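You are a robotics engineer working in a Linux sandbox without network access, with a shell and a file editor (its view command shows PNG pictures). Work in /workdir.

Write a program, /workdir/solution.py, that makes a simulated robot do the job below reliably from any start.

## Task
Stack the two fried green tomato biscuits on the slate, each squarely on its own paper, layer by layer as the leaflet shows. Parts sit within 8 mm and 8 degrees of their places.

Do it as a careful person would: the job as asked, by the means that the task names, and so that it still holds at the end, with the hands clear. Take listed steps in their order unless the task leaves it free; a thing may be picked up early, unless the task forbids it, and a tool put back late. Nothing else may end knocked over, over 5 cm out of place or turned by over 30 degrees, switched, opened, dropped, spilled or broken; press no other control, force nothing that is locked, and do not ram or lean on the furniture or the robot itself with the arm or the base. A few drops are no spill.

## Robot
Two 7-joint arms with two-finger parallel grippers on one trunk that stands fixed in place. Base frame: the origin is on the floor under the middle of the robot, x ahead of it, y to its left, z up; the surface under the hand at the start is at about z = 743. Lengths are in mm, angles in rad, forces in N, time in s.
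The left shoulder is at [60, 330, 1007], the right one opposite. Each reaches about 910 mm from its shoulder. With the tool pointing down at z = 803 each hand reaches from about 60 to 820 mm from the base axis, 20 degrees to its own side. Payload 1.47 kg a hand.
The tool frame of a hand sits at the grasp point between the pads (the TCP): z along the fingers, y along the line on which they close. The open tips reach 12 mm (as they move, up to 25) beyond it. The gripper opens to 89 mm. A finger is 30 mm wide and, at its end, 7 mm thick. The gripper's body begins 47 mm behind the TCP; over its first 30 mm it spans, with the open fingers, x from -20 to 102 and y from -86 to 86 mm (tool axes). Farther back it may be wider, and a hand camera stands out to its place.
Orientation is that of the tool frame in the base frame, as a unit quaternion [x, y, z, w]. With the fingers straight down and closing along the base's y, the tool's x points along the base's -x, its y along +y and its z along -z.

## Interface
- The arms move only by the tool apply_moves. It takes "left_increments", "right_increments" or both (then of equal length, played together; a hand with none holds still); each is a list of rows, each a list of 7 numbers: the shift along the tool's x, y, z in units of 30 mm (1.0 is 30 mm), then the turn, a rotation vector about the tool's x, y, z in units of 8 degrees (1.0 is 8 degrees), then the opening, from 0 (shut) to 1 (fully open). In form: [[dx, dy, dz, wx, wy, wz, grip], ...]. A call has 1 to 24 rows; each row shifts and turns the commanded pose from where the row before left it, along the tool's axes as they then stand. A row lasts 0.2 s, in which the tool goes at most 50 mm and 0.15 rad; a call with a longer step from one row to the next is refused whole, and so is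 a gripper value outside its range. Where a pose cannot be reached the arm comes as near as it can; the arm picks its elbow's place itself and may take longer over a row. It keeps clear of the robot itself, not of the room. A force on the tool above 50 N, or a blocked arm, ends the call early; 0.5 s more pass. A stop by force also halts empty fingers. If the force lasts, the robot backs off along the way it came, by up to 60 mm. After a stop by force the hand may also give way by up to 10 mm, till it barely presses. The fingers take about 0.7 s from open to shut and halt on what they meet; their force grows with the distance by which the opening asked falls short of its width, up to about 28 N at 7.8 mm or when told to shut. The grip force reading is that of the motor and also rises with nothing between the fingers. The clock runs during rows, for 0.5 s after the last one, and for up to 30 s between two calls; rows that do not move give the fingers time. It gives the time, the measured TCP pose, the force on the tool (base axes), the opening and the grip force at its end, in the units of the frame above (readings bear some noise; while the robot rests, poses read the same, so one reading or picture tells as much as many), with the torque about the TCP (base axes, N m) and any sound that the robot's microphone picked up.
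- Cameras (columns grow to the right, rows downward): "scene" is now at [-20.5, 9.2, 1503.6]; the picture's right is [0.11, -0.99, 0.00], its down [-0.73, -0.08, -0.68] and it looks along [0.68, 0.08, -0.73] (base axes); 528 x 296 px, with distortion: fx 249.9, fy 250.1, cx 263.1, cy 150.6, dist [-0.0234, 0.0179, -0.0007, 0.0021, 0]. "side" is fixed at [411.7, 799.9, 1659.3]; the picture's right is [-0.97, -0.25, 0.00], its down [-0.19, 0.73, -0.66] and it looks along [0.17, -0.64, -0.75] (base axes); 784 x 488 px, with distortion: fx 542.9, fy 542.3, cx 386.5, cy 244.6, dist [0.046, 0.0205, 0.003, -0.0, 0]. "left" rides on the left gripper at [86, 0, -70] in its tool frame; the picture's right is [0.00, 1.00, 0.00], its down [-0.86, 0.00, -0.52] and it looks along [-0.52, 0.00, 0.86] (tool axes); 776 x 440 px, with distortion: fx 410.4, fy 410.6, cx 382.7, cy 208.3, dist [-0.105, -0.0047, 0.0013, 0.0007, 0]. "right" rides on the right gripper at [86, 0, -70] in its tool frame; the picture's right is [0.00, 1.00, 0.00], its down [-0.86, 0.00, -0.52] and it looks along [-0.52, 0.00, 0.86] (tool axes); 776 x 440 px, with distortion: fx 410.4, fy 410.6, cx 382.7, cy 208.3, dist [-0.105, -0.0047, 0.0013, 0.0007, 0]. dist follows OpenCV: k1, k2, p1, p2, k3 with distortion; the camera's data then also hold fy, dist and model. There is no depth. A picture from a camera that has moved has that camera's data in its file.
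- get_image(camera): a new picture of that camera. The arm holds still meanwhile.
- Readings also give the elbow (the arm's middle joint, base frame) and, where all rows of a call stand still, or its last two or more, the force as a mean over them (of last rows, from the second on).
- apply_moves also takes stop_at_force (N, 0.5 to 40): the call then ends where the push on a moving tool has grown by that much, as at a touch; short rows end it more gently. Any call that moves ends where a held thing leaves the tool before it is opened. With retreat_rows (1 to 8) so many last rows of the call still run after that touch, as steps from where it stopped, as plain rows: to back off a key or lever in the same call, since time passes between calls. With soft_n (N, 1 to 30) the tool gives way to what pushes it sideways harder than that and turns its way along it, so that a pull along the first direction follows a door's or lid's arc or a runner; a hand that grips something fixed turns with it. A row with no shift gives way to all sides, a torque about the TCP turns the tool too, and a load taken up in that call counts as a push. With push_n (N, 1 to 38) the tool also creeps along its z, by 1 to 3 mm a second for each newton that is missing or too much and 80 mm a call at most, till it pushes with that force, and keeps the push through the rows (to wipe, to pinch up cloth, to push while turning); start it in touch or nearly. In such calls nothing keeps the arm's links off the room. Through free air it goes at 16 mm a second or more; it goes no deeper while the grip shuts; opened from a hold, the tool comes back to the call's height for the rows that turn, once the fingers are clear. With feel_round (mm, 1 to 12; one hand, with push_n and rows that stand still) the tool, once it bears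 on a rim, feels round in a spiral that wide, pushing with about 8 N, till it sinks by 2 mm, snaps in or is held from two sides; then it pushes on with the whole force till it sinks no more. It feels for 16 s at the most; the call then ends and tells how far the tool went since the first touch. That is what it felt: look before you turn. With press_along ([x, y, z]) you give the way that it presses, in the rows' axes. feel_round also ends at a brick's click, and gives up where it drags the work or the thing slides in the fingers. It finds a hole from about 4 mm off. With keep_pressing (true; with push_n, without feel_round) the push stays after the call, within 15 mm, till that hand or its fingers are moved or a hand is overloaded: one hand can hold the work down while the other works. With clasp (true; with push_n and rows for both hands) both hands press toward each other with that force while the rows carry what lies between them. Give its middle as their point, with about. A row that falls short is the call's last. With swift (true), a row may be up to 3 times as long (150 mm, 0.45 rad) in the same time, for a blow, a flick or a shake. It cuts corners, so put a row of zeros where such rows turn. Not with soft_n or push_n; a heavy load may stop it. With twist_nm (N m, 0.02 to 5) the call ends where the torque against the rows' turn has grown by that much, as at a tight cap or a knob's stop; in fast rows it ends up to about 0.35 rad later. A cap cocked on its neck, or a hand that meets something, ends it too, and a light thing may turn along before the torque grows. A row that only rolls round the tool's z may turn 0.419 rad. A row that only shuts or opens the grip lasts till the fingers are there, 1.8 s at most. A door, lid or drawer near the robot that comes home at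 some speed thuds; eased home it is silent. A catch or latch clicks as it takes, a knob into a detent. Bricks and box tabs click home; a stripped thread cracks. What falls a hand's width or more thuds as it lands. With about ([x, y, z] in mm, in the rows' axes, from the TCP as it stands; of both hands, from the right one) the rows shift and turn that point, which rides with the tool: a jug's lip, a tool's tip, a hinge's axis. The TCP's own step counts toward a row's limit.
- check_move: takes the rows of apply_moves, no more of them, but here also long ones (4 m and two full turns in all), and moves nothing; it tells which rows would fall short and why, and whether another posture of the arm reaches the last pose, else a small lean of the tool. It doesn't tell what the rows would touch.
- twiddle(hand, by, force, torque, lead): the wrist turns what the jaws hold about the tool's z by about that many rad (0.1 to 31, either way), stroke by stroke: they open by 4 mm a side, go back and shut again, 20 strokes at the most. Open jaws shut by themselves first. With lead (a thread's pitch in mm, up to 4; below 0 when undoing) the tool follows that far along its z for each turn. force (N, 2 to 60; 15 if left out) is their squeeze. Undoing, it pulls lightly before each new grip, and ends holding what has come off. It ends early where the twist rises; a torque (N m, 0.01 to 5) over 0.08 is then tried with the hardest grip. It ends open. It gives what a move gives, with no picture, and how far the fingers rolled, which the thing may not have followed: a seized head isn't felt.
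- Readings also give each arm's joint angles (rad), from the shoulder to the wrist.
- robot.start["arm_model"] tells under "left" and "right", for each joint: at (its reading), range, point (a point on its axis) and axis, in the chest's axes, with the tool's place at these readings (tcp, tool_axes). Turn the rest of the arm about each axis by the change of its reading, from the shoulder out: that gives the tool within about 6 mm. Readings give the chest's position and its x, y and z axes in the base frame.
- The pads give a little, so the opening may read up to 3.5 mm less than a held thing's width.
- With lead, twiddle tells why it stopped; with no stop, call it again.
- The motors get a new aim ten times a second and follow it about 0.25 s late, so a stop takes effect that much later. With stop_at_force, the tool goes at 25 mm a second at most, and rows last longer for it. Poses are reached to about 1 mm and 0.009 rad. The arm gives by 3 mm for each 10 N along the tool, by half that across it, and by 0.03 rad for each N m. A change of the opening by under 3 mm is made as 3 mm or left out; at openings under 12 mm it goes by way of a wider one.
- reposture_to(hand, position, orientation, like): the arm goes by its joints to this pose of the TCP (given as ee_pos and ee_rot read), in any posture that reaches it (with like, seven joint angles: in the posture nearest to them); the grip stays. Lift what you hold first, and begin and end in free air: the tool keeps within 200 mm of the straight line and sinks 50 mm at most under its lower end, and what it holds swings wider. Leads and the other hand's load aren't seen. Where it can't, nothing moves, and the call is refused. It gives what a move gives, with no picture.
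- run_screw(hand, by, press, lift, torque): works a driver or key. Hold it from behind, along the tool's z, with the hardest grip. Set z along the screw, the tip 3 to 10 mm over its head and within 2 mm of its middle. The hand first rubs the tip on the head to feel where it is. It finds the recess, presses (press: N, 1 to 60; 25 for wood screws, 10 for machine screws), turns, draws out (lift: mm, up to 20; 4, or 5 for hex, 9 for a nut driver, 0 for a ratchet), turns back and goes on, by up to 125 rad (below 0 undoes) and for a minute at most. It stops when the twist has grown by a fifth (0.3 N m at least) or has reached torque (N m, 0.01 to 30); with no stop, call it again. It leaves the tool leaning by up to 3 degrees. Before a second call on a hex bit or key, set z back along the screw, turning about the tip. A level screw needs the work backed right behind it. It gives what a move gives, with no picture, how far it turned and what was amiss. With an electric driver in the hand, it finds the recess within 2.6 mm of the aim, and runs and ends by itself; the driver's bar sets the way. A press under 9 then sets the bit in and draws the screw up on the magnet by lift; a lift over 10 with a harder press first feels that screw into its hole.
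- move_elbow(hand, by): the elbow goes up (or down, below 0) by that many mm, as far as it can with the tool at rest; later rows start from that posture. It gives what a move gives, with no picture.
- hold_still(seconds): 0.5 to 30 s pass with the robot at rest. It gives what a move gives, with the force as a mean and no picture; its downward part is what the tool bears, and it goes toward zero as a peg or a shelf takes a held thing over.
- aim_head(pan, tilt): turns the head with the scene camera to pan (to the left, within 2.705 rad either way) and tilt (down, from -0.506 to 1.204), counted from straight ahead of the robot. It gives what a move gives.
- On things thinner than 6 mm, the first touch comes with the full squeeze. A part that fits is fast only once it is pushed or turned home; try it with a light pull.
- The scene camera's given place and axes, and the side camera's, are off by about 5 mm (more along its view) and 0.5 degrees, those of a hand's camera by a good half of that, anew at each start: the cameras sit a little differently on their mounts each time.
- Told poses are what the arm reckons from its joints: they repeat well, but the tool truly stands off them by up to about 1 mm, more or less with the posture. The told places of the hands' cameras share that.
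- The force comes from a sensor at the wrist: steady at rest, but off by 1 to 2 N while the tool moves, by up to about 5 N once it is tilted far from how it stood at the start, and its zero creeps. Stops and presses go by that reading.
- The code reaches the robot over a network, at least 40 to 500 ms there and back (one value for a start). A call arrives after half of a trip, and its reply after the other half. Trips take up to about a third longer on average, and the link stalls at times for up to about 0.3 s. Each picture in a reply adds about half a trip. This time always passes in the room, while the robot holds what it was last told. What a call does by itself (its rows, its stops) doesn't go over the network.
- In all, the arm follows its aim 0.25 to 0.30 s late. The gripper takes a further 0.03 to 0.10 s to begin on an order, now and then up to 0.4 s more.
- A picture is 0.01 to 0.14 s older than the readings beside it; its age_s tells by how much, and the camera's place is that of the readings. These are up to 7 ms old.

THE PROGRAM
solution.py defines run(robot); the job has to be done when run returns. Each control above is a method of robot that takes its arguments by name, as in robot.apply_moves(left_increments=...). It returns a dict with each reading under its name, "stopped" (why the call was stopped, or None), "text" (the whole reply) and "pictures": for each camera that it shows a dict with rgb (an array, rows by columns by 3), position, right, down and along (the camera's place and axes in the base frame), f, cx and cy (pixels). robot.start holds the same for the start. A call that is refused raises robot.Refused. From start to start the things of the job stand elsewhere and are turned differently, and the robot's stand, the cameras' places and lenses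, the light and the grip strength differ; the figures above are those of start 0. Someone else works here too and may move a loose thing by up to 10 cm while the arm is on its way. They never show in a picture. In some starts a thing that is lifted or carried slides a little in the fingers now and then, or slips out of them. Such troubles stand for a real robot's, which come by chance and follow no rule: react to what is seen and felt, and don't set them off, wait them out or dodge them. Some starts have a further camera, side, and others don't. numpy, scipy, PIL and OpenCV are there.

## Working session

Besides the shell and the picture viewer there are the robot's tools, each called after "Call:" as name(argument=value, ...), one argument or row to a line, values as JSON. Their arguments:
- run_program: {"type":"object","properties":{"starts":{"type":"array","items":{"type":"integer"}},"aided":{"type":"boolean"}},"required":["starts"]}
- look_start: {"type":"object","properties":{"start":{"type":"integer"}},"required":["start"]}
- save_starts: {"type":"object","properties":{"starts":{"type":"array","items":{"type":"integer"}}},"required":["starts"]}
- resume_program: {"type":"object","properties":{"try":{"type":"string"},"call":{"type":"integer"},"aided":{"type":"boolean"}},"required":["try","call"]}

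Start 0 reads:
time_s: 0.0
left_ee_pos: [444.6, 674.4, 1031.5]
left_ee_rot: [0.0, 1.0, 0.0, 0.0]
left_wrist_force: [0.0, 0.0, 0.0]
left_wrist_torque: [0.0, 0.0, 0.0]
left_finger_gap: 88.7
left_gripper_force: 0.0
left_joint angles: [-0.389, 0.136, -0.368, 1.702, 0.051, 1.314, 2.375]
left_elbow: [134.1, 380.9, 1290.8]
right_ee_pos: [498.5, -263.3, 998.8]
right_ee_rot: [0.0, 1.0, 0.0, 0.0]
right_wrist_force: [0.0, 0.0, 0.0]
right_wrist_torque: [0.0, 0.0, 0.0]
right_finger_gap: 88.7
right_gripper_force: 0.1
right_joint angles: [1.655, -0.538, -1.269, 2.037, -0.529, 1.316, -2.566]
right_elbow: [121.1, -462.0, 1267.2]
chest position: [0.0, -0.1, 1007.0]
chest axes: [[1.0, -0.0001, 0.0], [0.0001, 1.0, 0.0], [0.0, 0.0, 1.0]]
head pan, tilt: [0.112, 0.822]
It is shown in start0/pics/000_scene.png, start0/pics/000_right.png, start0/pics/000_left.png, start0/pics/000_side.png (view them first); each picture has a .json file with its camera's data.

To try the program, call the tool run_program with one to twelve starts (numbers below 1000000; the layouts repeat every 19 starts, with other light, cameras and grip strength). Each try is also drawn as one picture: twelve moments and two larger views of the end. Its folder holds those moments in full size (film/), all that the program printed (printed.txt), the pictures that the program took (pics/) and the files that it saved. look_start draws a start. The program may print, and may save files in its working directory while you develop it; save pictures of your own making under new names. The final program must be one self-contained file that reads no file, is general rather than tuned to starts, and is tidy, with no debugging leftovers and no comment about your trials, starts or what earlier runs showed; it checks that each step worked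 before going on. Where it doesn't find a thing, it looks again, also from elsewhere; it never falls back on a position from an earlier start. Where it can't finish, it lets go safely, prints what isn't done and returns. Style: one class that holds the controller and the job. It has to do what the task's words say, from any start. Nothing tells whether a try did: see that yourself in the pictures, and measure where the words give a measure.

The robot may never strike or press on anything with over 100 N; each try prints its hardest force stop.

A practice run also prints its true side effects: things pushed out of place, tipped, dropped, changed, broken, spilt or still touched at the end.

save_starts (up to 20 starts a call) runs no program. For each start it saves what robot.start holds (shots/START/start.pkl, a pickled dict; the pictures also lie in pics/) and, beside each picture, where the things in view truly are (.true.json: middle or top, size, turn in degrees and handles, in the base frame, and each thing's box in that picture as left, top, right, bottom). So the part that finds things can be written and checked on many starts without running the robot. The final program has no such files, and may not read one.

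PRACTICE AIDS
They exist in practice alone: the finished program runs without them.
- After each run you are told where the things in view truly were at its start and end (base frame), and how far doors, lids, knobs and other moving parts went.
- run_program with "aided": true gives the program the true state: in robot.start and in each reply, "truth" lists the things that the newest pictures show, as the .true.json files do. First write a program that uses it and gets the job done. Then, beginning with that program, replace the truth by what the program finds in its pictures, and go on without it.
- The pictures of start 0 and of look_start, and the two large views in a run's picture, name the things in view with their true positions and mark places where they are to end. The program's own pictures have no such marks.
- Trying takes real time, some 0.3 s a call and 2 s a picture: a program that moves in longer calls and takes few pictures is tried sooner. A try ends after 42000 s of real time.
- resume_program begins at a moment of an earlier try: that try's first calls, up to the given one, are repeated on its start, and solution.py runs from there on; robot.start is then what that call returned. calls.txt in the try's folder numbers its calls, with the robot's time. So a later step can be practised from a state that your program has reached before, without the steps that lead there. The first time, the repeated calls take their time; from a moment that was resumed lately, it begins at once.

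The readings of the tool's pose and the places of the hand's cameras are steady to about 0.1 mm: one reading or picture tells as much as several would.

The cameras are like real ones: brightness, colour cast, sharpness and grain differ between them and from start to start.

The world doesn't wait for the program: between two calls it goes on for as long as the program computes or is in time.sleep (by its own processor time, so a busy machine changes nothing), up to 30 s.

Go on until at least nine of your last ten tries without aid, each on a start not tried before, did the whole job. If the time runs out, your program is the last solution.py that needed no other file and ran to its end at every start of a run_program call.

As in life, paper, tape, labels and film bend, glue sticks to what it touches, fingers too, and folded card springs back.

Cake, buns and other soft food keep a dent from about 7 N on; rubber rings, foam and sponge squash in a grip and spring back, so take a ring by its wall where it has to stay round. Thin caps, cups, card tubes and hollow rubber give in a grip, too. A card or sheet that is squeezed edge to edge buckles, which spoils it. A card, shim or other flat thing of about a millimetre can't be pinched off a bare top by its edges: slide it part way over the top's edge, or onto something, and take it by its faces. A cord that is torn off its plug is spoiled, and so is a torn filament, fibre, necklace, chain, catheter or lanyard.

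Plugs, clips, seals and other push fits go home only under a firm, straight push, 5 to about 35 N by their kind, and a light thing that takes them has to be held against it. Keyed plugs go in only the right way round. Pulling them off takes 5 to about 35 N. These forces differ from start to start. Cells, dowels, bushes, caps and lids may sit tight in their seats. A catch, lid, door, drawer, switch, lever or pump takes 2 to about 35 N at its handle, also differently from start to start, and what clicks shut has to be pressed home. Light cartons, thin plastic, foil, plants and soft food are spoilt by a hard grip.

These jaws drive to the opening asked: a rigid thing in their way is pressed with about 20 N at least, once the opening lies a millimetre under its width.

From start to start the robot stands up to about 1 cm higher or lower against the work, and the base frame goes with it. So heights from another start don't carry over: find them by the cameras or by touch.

```bash
cd /workdir; ls -laR . | head -60; cat start0/pics/*.json; nproc; python3 -V
```

```text
.:
total 16
drwxr-xr-x  4 agent agent 4096 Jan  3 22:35 .
drwxr-xr-x 22 root  root  4096 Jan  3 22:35 ..
drwxr-xr-x  2 agent agent 4096 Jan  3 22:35 pics
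drwxr-xr-x  3 agent agent 4096 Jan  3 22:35 start0

./pics:
total 8
drwxr-xr-x 2 agent agent 4096 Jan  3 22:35 .
drwxr-xr-x 4 agent agent 4096 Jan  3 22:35 ..

./start0:
total 12
drwxr-xr-x 3 agent agent 4096 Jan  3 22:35 .
drwxr-xr-x 4 agent agent 4096 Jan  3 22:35 ..
drwxr-xr-x 2 agent agent 4096 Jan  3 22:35 pics

./start0/pics:
total 1816
drwxr-xr-x 2 agent agent   4096 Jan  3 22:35 .
drwxr-xr-x 3 agent agent   4096 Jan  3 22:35 ..
-rw-r--r-- 1 agent agent    272 Jan  1  1970 000_left.json
-rw-r--r-- 1 agent agent 477070 Jan  1  1970 000_left.png
-rw-r--r-- 1 agent agent    269 Jan  1  1970 000_right.json
-rw-r--r-- 1 agent agent 504810 Jan  1  1970 000_right.png
-rw-r--r-- 1 agent agent    269 Jan  1  1970 000_scene.json
-rw-r--r-- 1 agent agent 258405 Jan  1  1970 000_scene.png
-rw-r--r-- 1 agent agent    270 Jan  1  1970 000_side.json
-rw-r--r-- 1 agent agent 582183 Jan  1  1970 000_side.png
{"position": [358.4, 674.7, 1100.3], "right": [-0.0014, 1.0, -0.001], "down": [0.8559, 0.0017, 0.5172], "along": [0.5172, -0.0001, -0.8559], "f": 410.4, "cx": 382.7, "cy": 208.3, "fy": 410.6, "dist": [-0.105, -0.0047, 0.0013, 0.0007, 0], "model": "radial", "age_s": 0.044}{"position": [412.7, -264.0, 1069.0], "right": [-0.0016, 1.0, 0.0], "down": [0.8557, 0.0014, 0.5175], "along": [0.5175, 0.0008, -0.8557], "f": 410.4, "cx": 382.7, "cy": 208.3, "fy": 410.6, "dist": [-0.105, -0.0047, 0.0013, 0.0007, 0], "model": "radial", "age_s": 0.028}{"position": [-20.5, 9.2, 1503.6], "right": [0.112, -0.9937, 0.0], "down": [-0.7274, -0.082, -0.6813], "along": [0.677, 0.0763, -0.732], "f": 249.9, "cx": 263.1, "cy": 150.6, "fy": 250.1, "dist": [-0.0234, 0.0179, -0.0007, 0.0021, 0], "model": "radial", "age_s": 0.017}{"position": [411.7, 799.9, 1659.3], "right": [-0.9679, -0.2514, 0.0], "down":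 [-0.1894, 0.7291, -0.6577], "along": [0.1653, -0.6366, -0.7533], "f": 542.9, "cx": 386.5, "cy": 244.6, "fy": 542.3, "dist": [0.046, 0.0205, 0.003, -0.0, 0], "model": "radial", "age_s": 0.027}2
Python 3.13.15
```

View /workdir/start0/pics/000_scene.png

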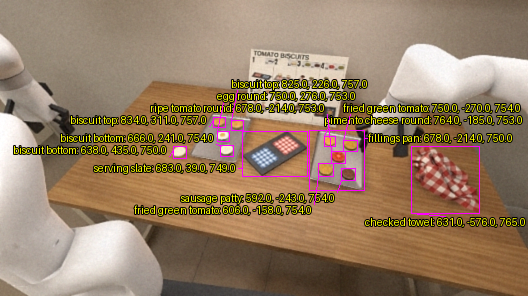

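View /workdir/start0/pics/000_right.png

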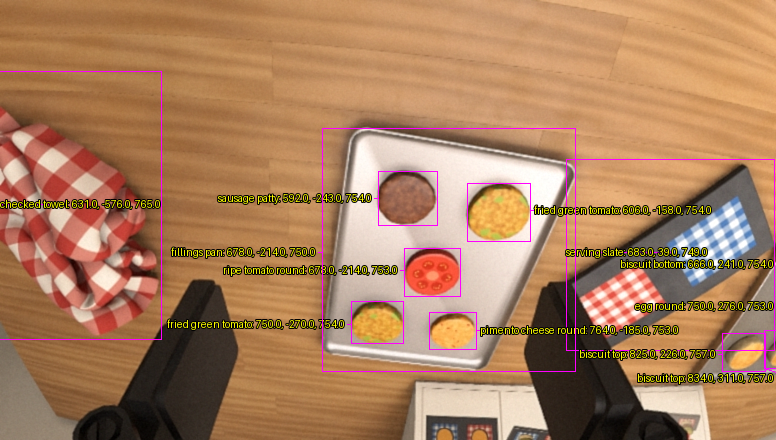

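View /workdir/start0/pics/000_left.png

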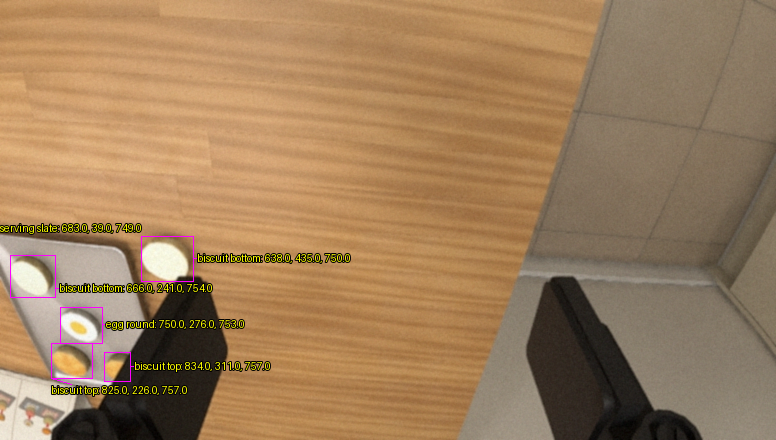

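View /workdir/start0/pics/000_side.png

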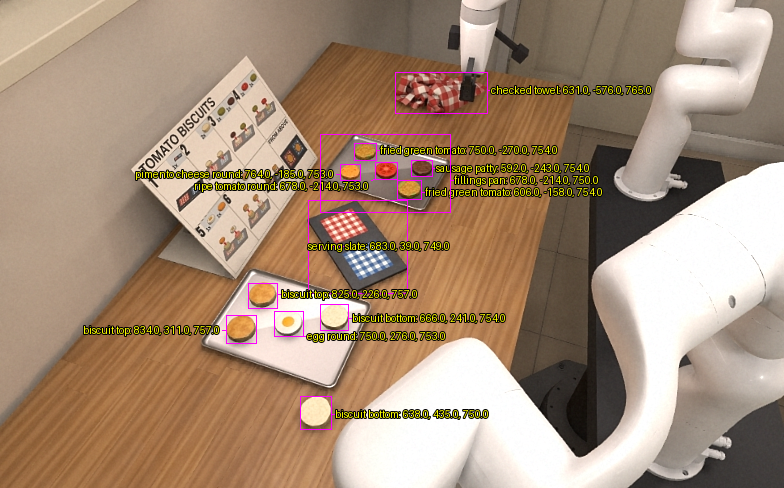

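Call:
save_starts(
  starts=[0,1,2,3,4,5,6,7,8,9,10,11,12,13,14,15,16,17,18,19],
)

```text
shots/0: start.pkl, pics/000_scene.true.json, pics/000_right.true.json, pics/000_left.true.json, pics/000_side.true.json
shots/1: start.pkl, pics/000_scene.true.json, pics/000_right.true.json, pics/000_left.true.json, pics/000_side.true.json
shots/2: start.pkl, pics/000_scene.true.json, pics/000_right.true.json, pics/000_left.true.json, pics/000_side.true.json
shots/3: start.pkl, pics/000_scene.true.json, pics/000_right.true.json, pics/000_left.true.json, pics/000_side.true.json
shots/4: start.pkl, pics/000_scene.true.json, pics/000_right.true.json, pics/000_left.true.json, pics/000_side.true.json
shots/5: start.pkl, pics/000_scene.true.json, pics/000_right.true.json, pics/000_left.true.json, pics/000_side.true.json
shots/6: start.pkl, pics/000_scene.true.json, pics/000_right.true.json, pics/000_left.true.json, pics/000_side.true.json
shots/7: start.pkl, pics/000_scene.true.json, pics/000_right.true.json, pics/000_left.true.json, pics/000_side.true.json
shots/8: start.pkl, pics/000_scene.true.json, pics/000_right.true.json, pics/000_left.true.json, pics/000_side.true.json
shots/9: start.pkl, pics/000_scene.true.json, pics/000_right.true.json, pics/000_left.true.json, pics/000_side.true.json
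shots/10: start.pkl, pics/000_scene.true.json, pics/000_right.true.json, pics/000_left.true.json, pics/000_side.true.json
shots/11: start.pkl, pics/000_scene.true.json, pics/000_right.true.json, pics/000_left.true.json, pics/000_side.true.json
shots/12: start.pkl, pics/000_scene.true.json, pics/000_right.true.json, pics/000_left.true.json, pics/000_side.true.json
shots/13: start.pkl, pics/000_scene.true.json, pics/000_right.true.json, pics/000_left.true.json, pics/000_side.true.json
shots/14: start.pkl, pics/000_scene.true.json, pics/000_right.true.json, pics/000_left.true.json, pics/000_side.true.json
shots/15: start.pkl, pics/000_scene.true.json, pics/000_right.true.json, pics/000_left.true.json, pics/000_side.true.json
shots/16: start.pkl, pics/000_scene.true.json, pics/000_right.true.json, pics/000_left.true.json, pics/000_side.true.json
shots/17: start.pkl, pics/000_scene.true.json, pics/000_right.true.json, pics/000_left.true.json, pics/000_side.true.json
shots/18: start.pkl, pics/000_scene.true.json, pics/000_right.true.json, pics/000_left.true.json, pics/000_side.true.json
shots/19: start.pkl, pics/000_scene.true.json, pics/000_right.true.json, pics/000_left.true.json, pics/000_side.true.json
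```

```bash
cd /workdir; ls -R shots/0 shots/1; cat shots/0/pics/*scene*.true.json; python3 -c "
import pickle
d=pickle.load(open('shots/0/start.pkl','rb'))
for k,v in d.items():
    if k!='pictures': print(k,v)
for k,v in d['pictures'].items(): print(k,{a:b for a,b in v.items() if a!='rgb'})
"
```

```text
shots/0:
pics
start.pkl

shots/0/pics:
000_left.json
000_left.png
000_left.true.json
000_right.json
000_right.png
000_right.true.json
000_scene.json
000_scene.png
000_scene.true.json
000_side.json
000_side.png
000_side.true.json

shots/1:
pics
start.pkl

shots/1/pics:
000_left.json
000_left.png
000_left.true.json
000_right.json
000_right.png
000_right.true.json
000_scene.json
000_scene.png
000_scene.true.json
000_side.json
000_side.png
000_side.true.json
{"time_s": 0.0, "things": [{"name": "serving slate", "centre": [683.0, 39.0, 749.0], "size": [240.0, 130.0, 11.0], "yaw": 134.0, "tilt": 0, "foot_top_z": [743.0, 754.0], "box": [242, 131, 307, 176]}, {"name": "biscuit bottom", "centre": [638.0, 435.0, 750.0], "size": [54.0, 54.0, 14.0], "yaw": 146.0, "tilt": 0, "foot_top_z": [743.0, 757.0], "box": [173, 146, 186, 158]}, {"name": "sausage patty", "centre": [592.0, -243.0, 754.0], "size": [52.0, 52.0, 13.0], "yaw": -100.0, "tilt": 0, "foot_top_z": [747.0, 760.0], "box": [341, 168, 355, 180]}, {"name": "fried green tomato", "centre": [606.0, -158.0, 754.0], "size": [57.0, 57.0, 14.0], "yaw": -100.0, "tilt": 0, "foot_top_z": [747.0, 761.0], "box": [318, 163, 333, 176]}, {"name": "pimento cheese round", "centre": [764.0, -185.0, 753.0], "size": [50.0, 50.0, 11.0], "yaw": -100.0, "tilt": 0, "foot_top_z": [747.0, 758.0], "box": [324, 136, 335, 146]}, {"name": "biscuit top", "centre": [834.0, 311.0, 757.0], "size": [54.0, 54.0, 20.0], "yaw": -95.0, "tilt": 0, "foot_top_z": [747.0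, 767.0], "box": [213, 117, 225, 127]}, {"name": "biscuit bottom", "centre": [666.0, 241.0, 754.0], "size": [54.0, 54.0, 14.0], "yaw": -95.0, "tilt": 0, "foot_top_z": [747.0, 761.0], "box": [220, 145, 233, 156]}, {"name": "fried green tomato", "centre": [750.0, -270.0, 754.0], "size": [57.0, 57.0, 14.0], "yaw": -100.0, "tilt": 0, "foot_top_z": [747.0, 761.0], "box": [343, 140, 357, 151]}, {"name": "ripe tomato round", "centre": [678.0, -214.0, 753.0], "size": [55.0, 55.0, 11.0], "yaw": -100.0, "tilt": 0, "foot_top_z": [747.0, 758.0], "box": [331, 151, 345, 163]}, {"name": "egg round", "centre": [750.0, 276.0, 753.0], "size": [54.0, 54.0, 12.0], "yaw": -95.0, "tilt": 0, "foot_top_z": [747.0, 759.0], "box": [217, 131, 229, 141]}, {"name": "biscuit top", "centre": [825.0, 226.0, 757.0], "size": [54.0, 54.0, 20.0], "yaw": -95.0, "tilt": 0, "foot_top_z": [747.0, 767.0], "box": [231, 120, 243, 130]}, {"name": "fillings pan", "centre": [678.0, -214.0, 750.0], "size": [200.0, 280.0, 13.0], "yaw": -100.0, "tilt": 0, "foot_top_z": [743.0, 756.0], "box": [309, 130, 364, 190]}, {"name": "checked towel", "centre": [631.0, -576.0, 765.0], "corners": [[567.0, -512.0, 746.0], [480.0, -662.0, 744.0], [732.0, -619.0, 744.0], [732.0, -528.0, 760.0]], "top_z": 817.0, "own_corners": [[604.0, -565.0, 744.0], [730.0, -529.0, 744.0], [732.0, -619.0, 744.0], [480.0, -662.0, 744.0]], "lies_open": 0.23, "box": [411, 146, 479, 213]}]}stopped None
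text time_s: 0.0
left_ee_pos: [444.6, 674.4, 1031.5]
left_ee_rot: [0.0, 1.0, 0.0, 0.0]
left_wrist_force: [0.0, 0.0, 0.0]
left_wrist_torque: [0.0, 0.0, 0.0]
left_finger_gap: 88.7
left_gripper_force: 0.0
left_joint angles: [-0.389, 0.136, -0.368, 1.702, 0.051, 1.314, 2.375]
left_elbow: [134.1, 380.9, 1290.8]
right_ee_pos: [498.5, -263.3, 998.8]
right_ee_rot: [0.0, 1.0, 0.0, 0.0]
right_wrist_force: [0.0, 0.0, 0.0]
right_wrist_torque: [0.0, 0.0, 0.0]
right_finger_gap: 88.7
right_gripper_force: 0.1
right_joint angles: [1.655, -0.538, -1.269, 2.037, -0.529, 1.316, -2.566]
right_elbow: [121.1, -462.0, 1267.2]
chest position: [0.0, -0.1, 1007.0]
chest axes: [[1.0, -0.0001, 0.0], [0.0001, 1.0, 0.0], [0.0, 0.0, 1.0]]
head pan, tilt: [0.112, 0.822]
time_s 0.0
left_ee_pos [444.6, 674.4, 1031.5]
left_ee_rot [0.0, 1.0, 0.0, 0.0]
left_wrist_force [0.0, 0.0, 0.0]
left_wrist_torque [0.0, 0.0, 0.0]
left_finger_gap 88.7
left_gripper_force 0.0
left_joint angles [-0.389, 0.136, -0.368, 1.702, 0.051, 1.314, 2.375]
left_elbow [134.1, 380.9, 1290.8]
right_ee_pos [498.5, -263.3, 998.8]
right_ee_rot [0.0, 1.0, 0.0, 0.0]
right_wrist_force [0.0, 0.0, 0.0]
right_wrist_torque [0.0, 0.0, 0.0]
right_finger_gap 88.7
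right_gripper_force 0.1
right_joint angles [1.655, -0.538, -1.269, 2.037, -0.529, 1.316, -2.566]
right_elbow [121.1, -462.0, 1267.2]
chest position [0.0, -0.1, 1007.0]
chest axes [[1.0, -0.0001, 0.0], [0.0001, 1.0, 0.0], [0.0, 0.0, 1.0]]
head pan, tilt [0.112, 0.822]
arm_model {'left': {'at': [-0.38851, 0.13596, -0.36879, 1.7017, 0.05044, 1.31336, 2.37487], 'range': [[-3.05433, 3.05433], [-2.02458, 2.05949], [-3.05433, 3.05433], [-0.05236, 3.15905], [-3.05433, 3.05433], [-1.65806, 3.10669], [-3.05433, 3.05433]], 'point': [[60.0, 330.0, 0.0], [60.0, 330.0, 0.0], [96.7, 345.0, 290.3], [134.5, 380.9, 283.7], [389.8, 621.7, 271.3], [389.8, 621.7, 271.3], [444.5, 674.4, 174.3]], 'axis': [[0.0, 0.0, -1.0], [-0.3788, 0.9255, 0.0], [-0.1254, -0.0513, -0.9908], [-0.6839, 0.7279, 0.0488], [-0.6962, -0.6712, 0.2546], [-0.694, 0.72, 0.0001], [0.0001, -0.0001, 1.0]], 'slides': [False, False, False, False, False, False, False], 'tcp': [444.5, 674.4, 24.5], 'tool_axes': [[-1.0, -0.0004, 0.0001], [-0.0004, 1.0, 0.0001], [-0.0001, 0.0001, -1.0]]}, 'right': {'at': [1.65387, -0.53686, -1.26938, 2.03767, -0.52831, 1.3165, -2.56633], 'range': [[-3.05433, 3.05433], [-2.02458, 2.05949], [-3.05433, 3.05433], [-0.05236, 3.15905], [-3.05433, 3.05433], [-1.65806, 3.10669], [-3.05433, 3.05433]], 'point': [[60.0, -330.0, 0.0], [60.0, -330.0, 0.0], [72.4, -479.4, 251.8], [121.3, -461.9, 259.7], [434.7, -304.9, 238.5], [434.7, -304.9, 238.5], [498.5, -263.5, 141.5]], 'axis': [[0.0, 0.0, 1.0], [-0.9966, -0.0829, 0.0], [0.0424, -0.5097, 0.8593], [-0.3639, 0.7931, 0.4884], [0.8118, 0.5272, -0.2511], [-0.5445, 0.8388, 0.0006], [0.0001, 0.0008, -1.0]], 'slides': [False, False, False, False, False, False, False], 'tcp': [498.5, -263.4, -8.3], 'tool_axes': [[-1.0, -0.0006, -0.0001], [-0.0006, 1.0, 0.0008], [0.0001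, 0.0008, -1.0]]}}
scene {'position': array([ -20.5,    9.2, 1503.6]), 'right': array([ 0.112 , -0.9937,  0.    ]), 'down': array([-0.7274, -0.082 , -0.6813]), 'along': array([ 0.677 ,  0.0763, -0.732 ]), 'f': 249.9, 'cx': 263.1, 'cy': 150.6, 'fy': 250.1, 'dist': array([-0.0234,  0.0179, -0.0007,  0.0021,  0.    ]), 'model': 'radial', 'age_s': 0.017}
right {'position': array([ 412.7, -264. , 1069. ]), 'right': array([-0.0016,  1.    ,  0.    ]), 'down': array([0.8557, 0.0014, 0.5175]), 'along': array([ 5.175e-01,  8.000e-04, -8.557e-01]), 'f': 410.4, 'cx': 382.7, 'cy': 208.3, 'fy': 410.6, 'dist': array([-0.105 , -0.0047,  0.0013,  0.0007,  0.    ]), 'model': 'radial', 'age_s': 0.028}
left {'position': array([ 358.4,  674.7, 1100.3]), 'right': array([-0.0014,  1.    , -0.001 ]), 'down': array([0.8559, 0.0017, 0.5172]), 'along': array([ 5.172e-01, -1.000e-04, -8.559e-01]), 'f': 410.4, 'cx': 382.7, 'cy': 208.3, 'fy': 410.6, 'dist': array([-0.105 , -0.0047,  0.0013,  0.0007,  0.    ]), 'model': 'radial', 'age_s': 0.044}
side {'position': array([ 411.7,  799.9, 1659.3]), 'right': array([-0.9679, -0.2514,  0.    ]), 'down': array([-0.1894,  0.7291, -0.6577]), 'along': array([ 0.1653, -0.6366, -0.7533]), 'f': 542.9, 'cx': 386.5, 'cy': 244.6, 'fy': 542.3, 'dist': array([ 0.046 ,  0.0205,  0.003 , -0.    ,  0.    ]), 'model': 'radial', 'age_s': 0.027}
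```

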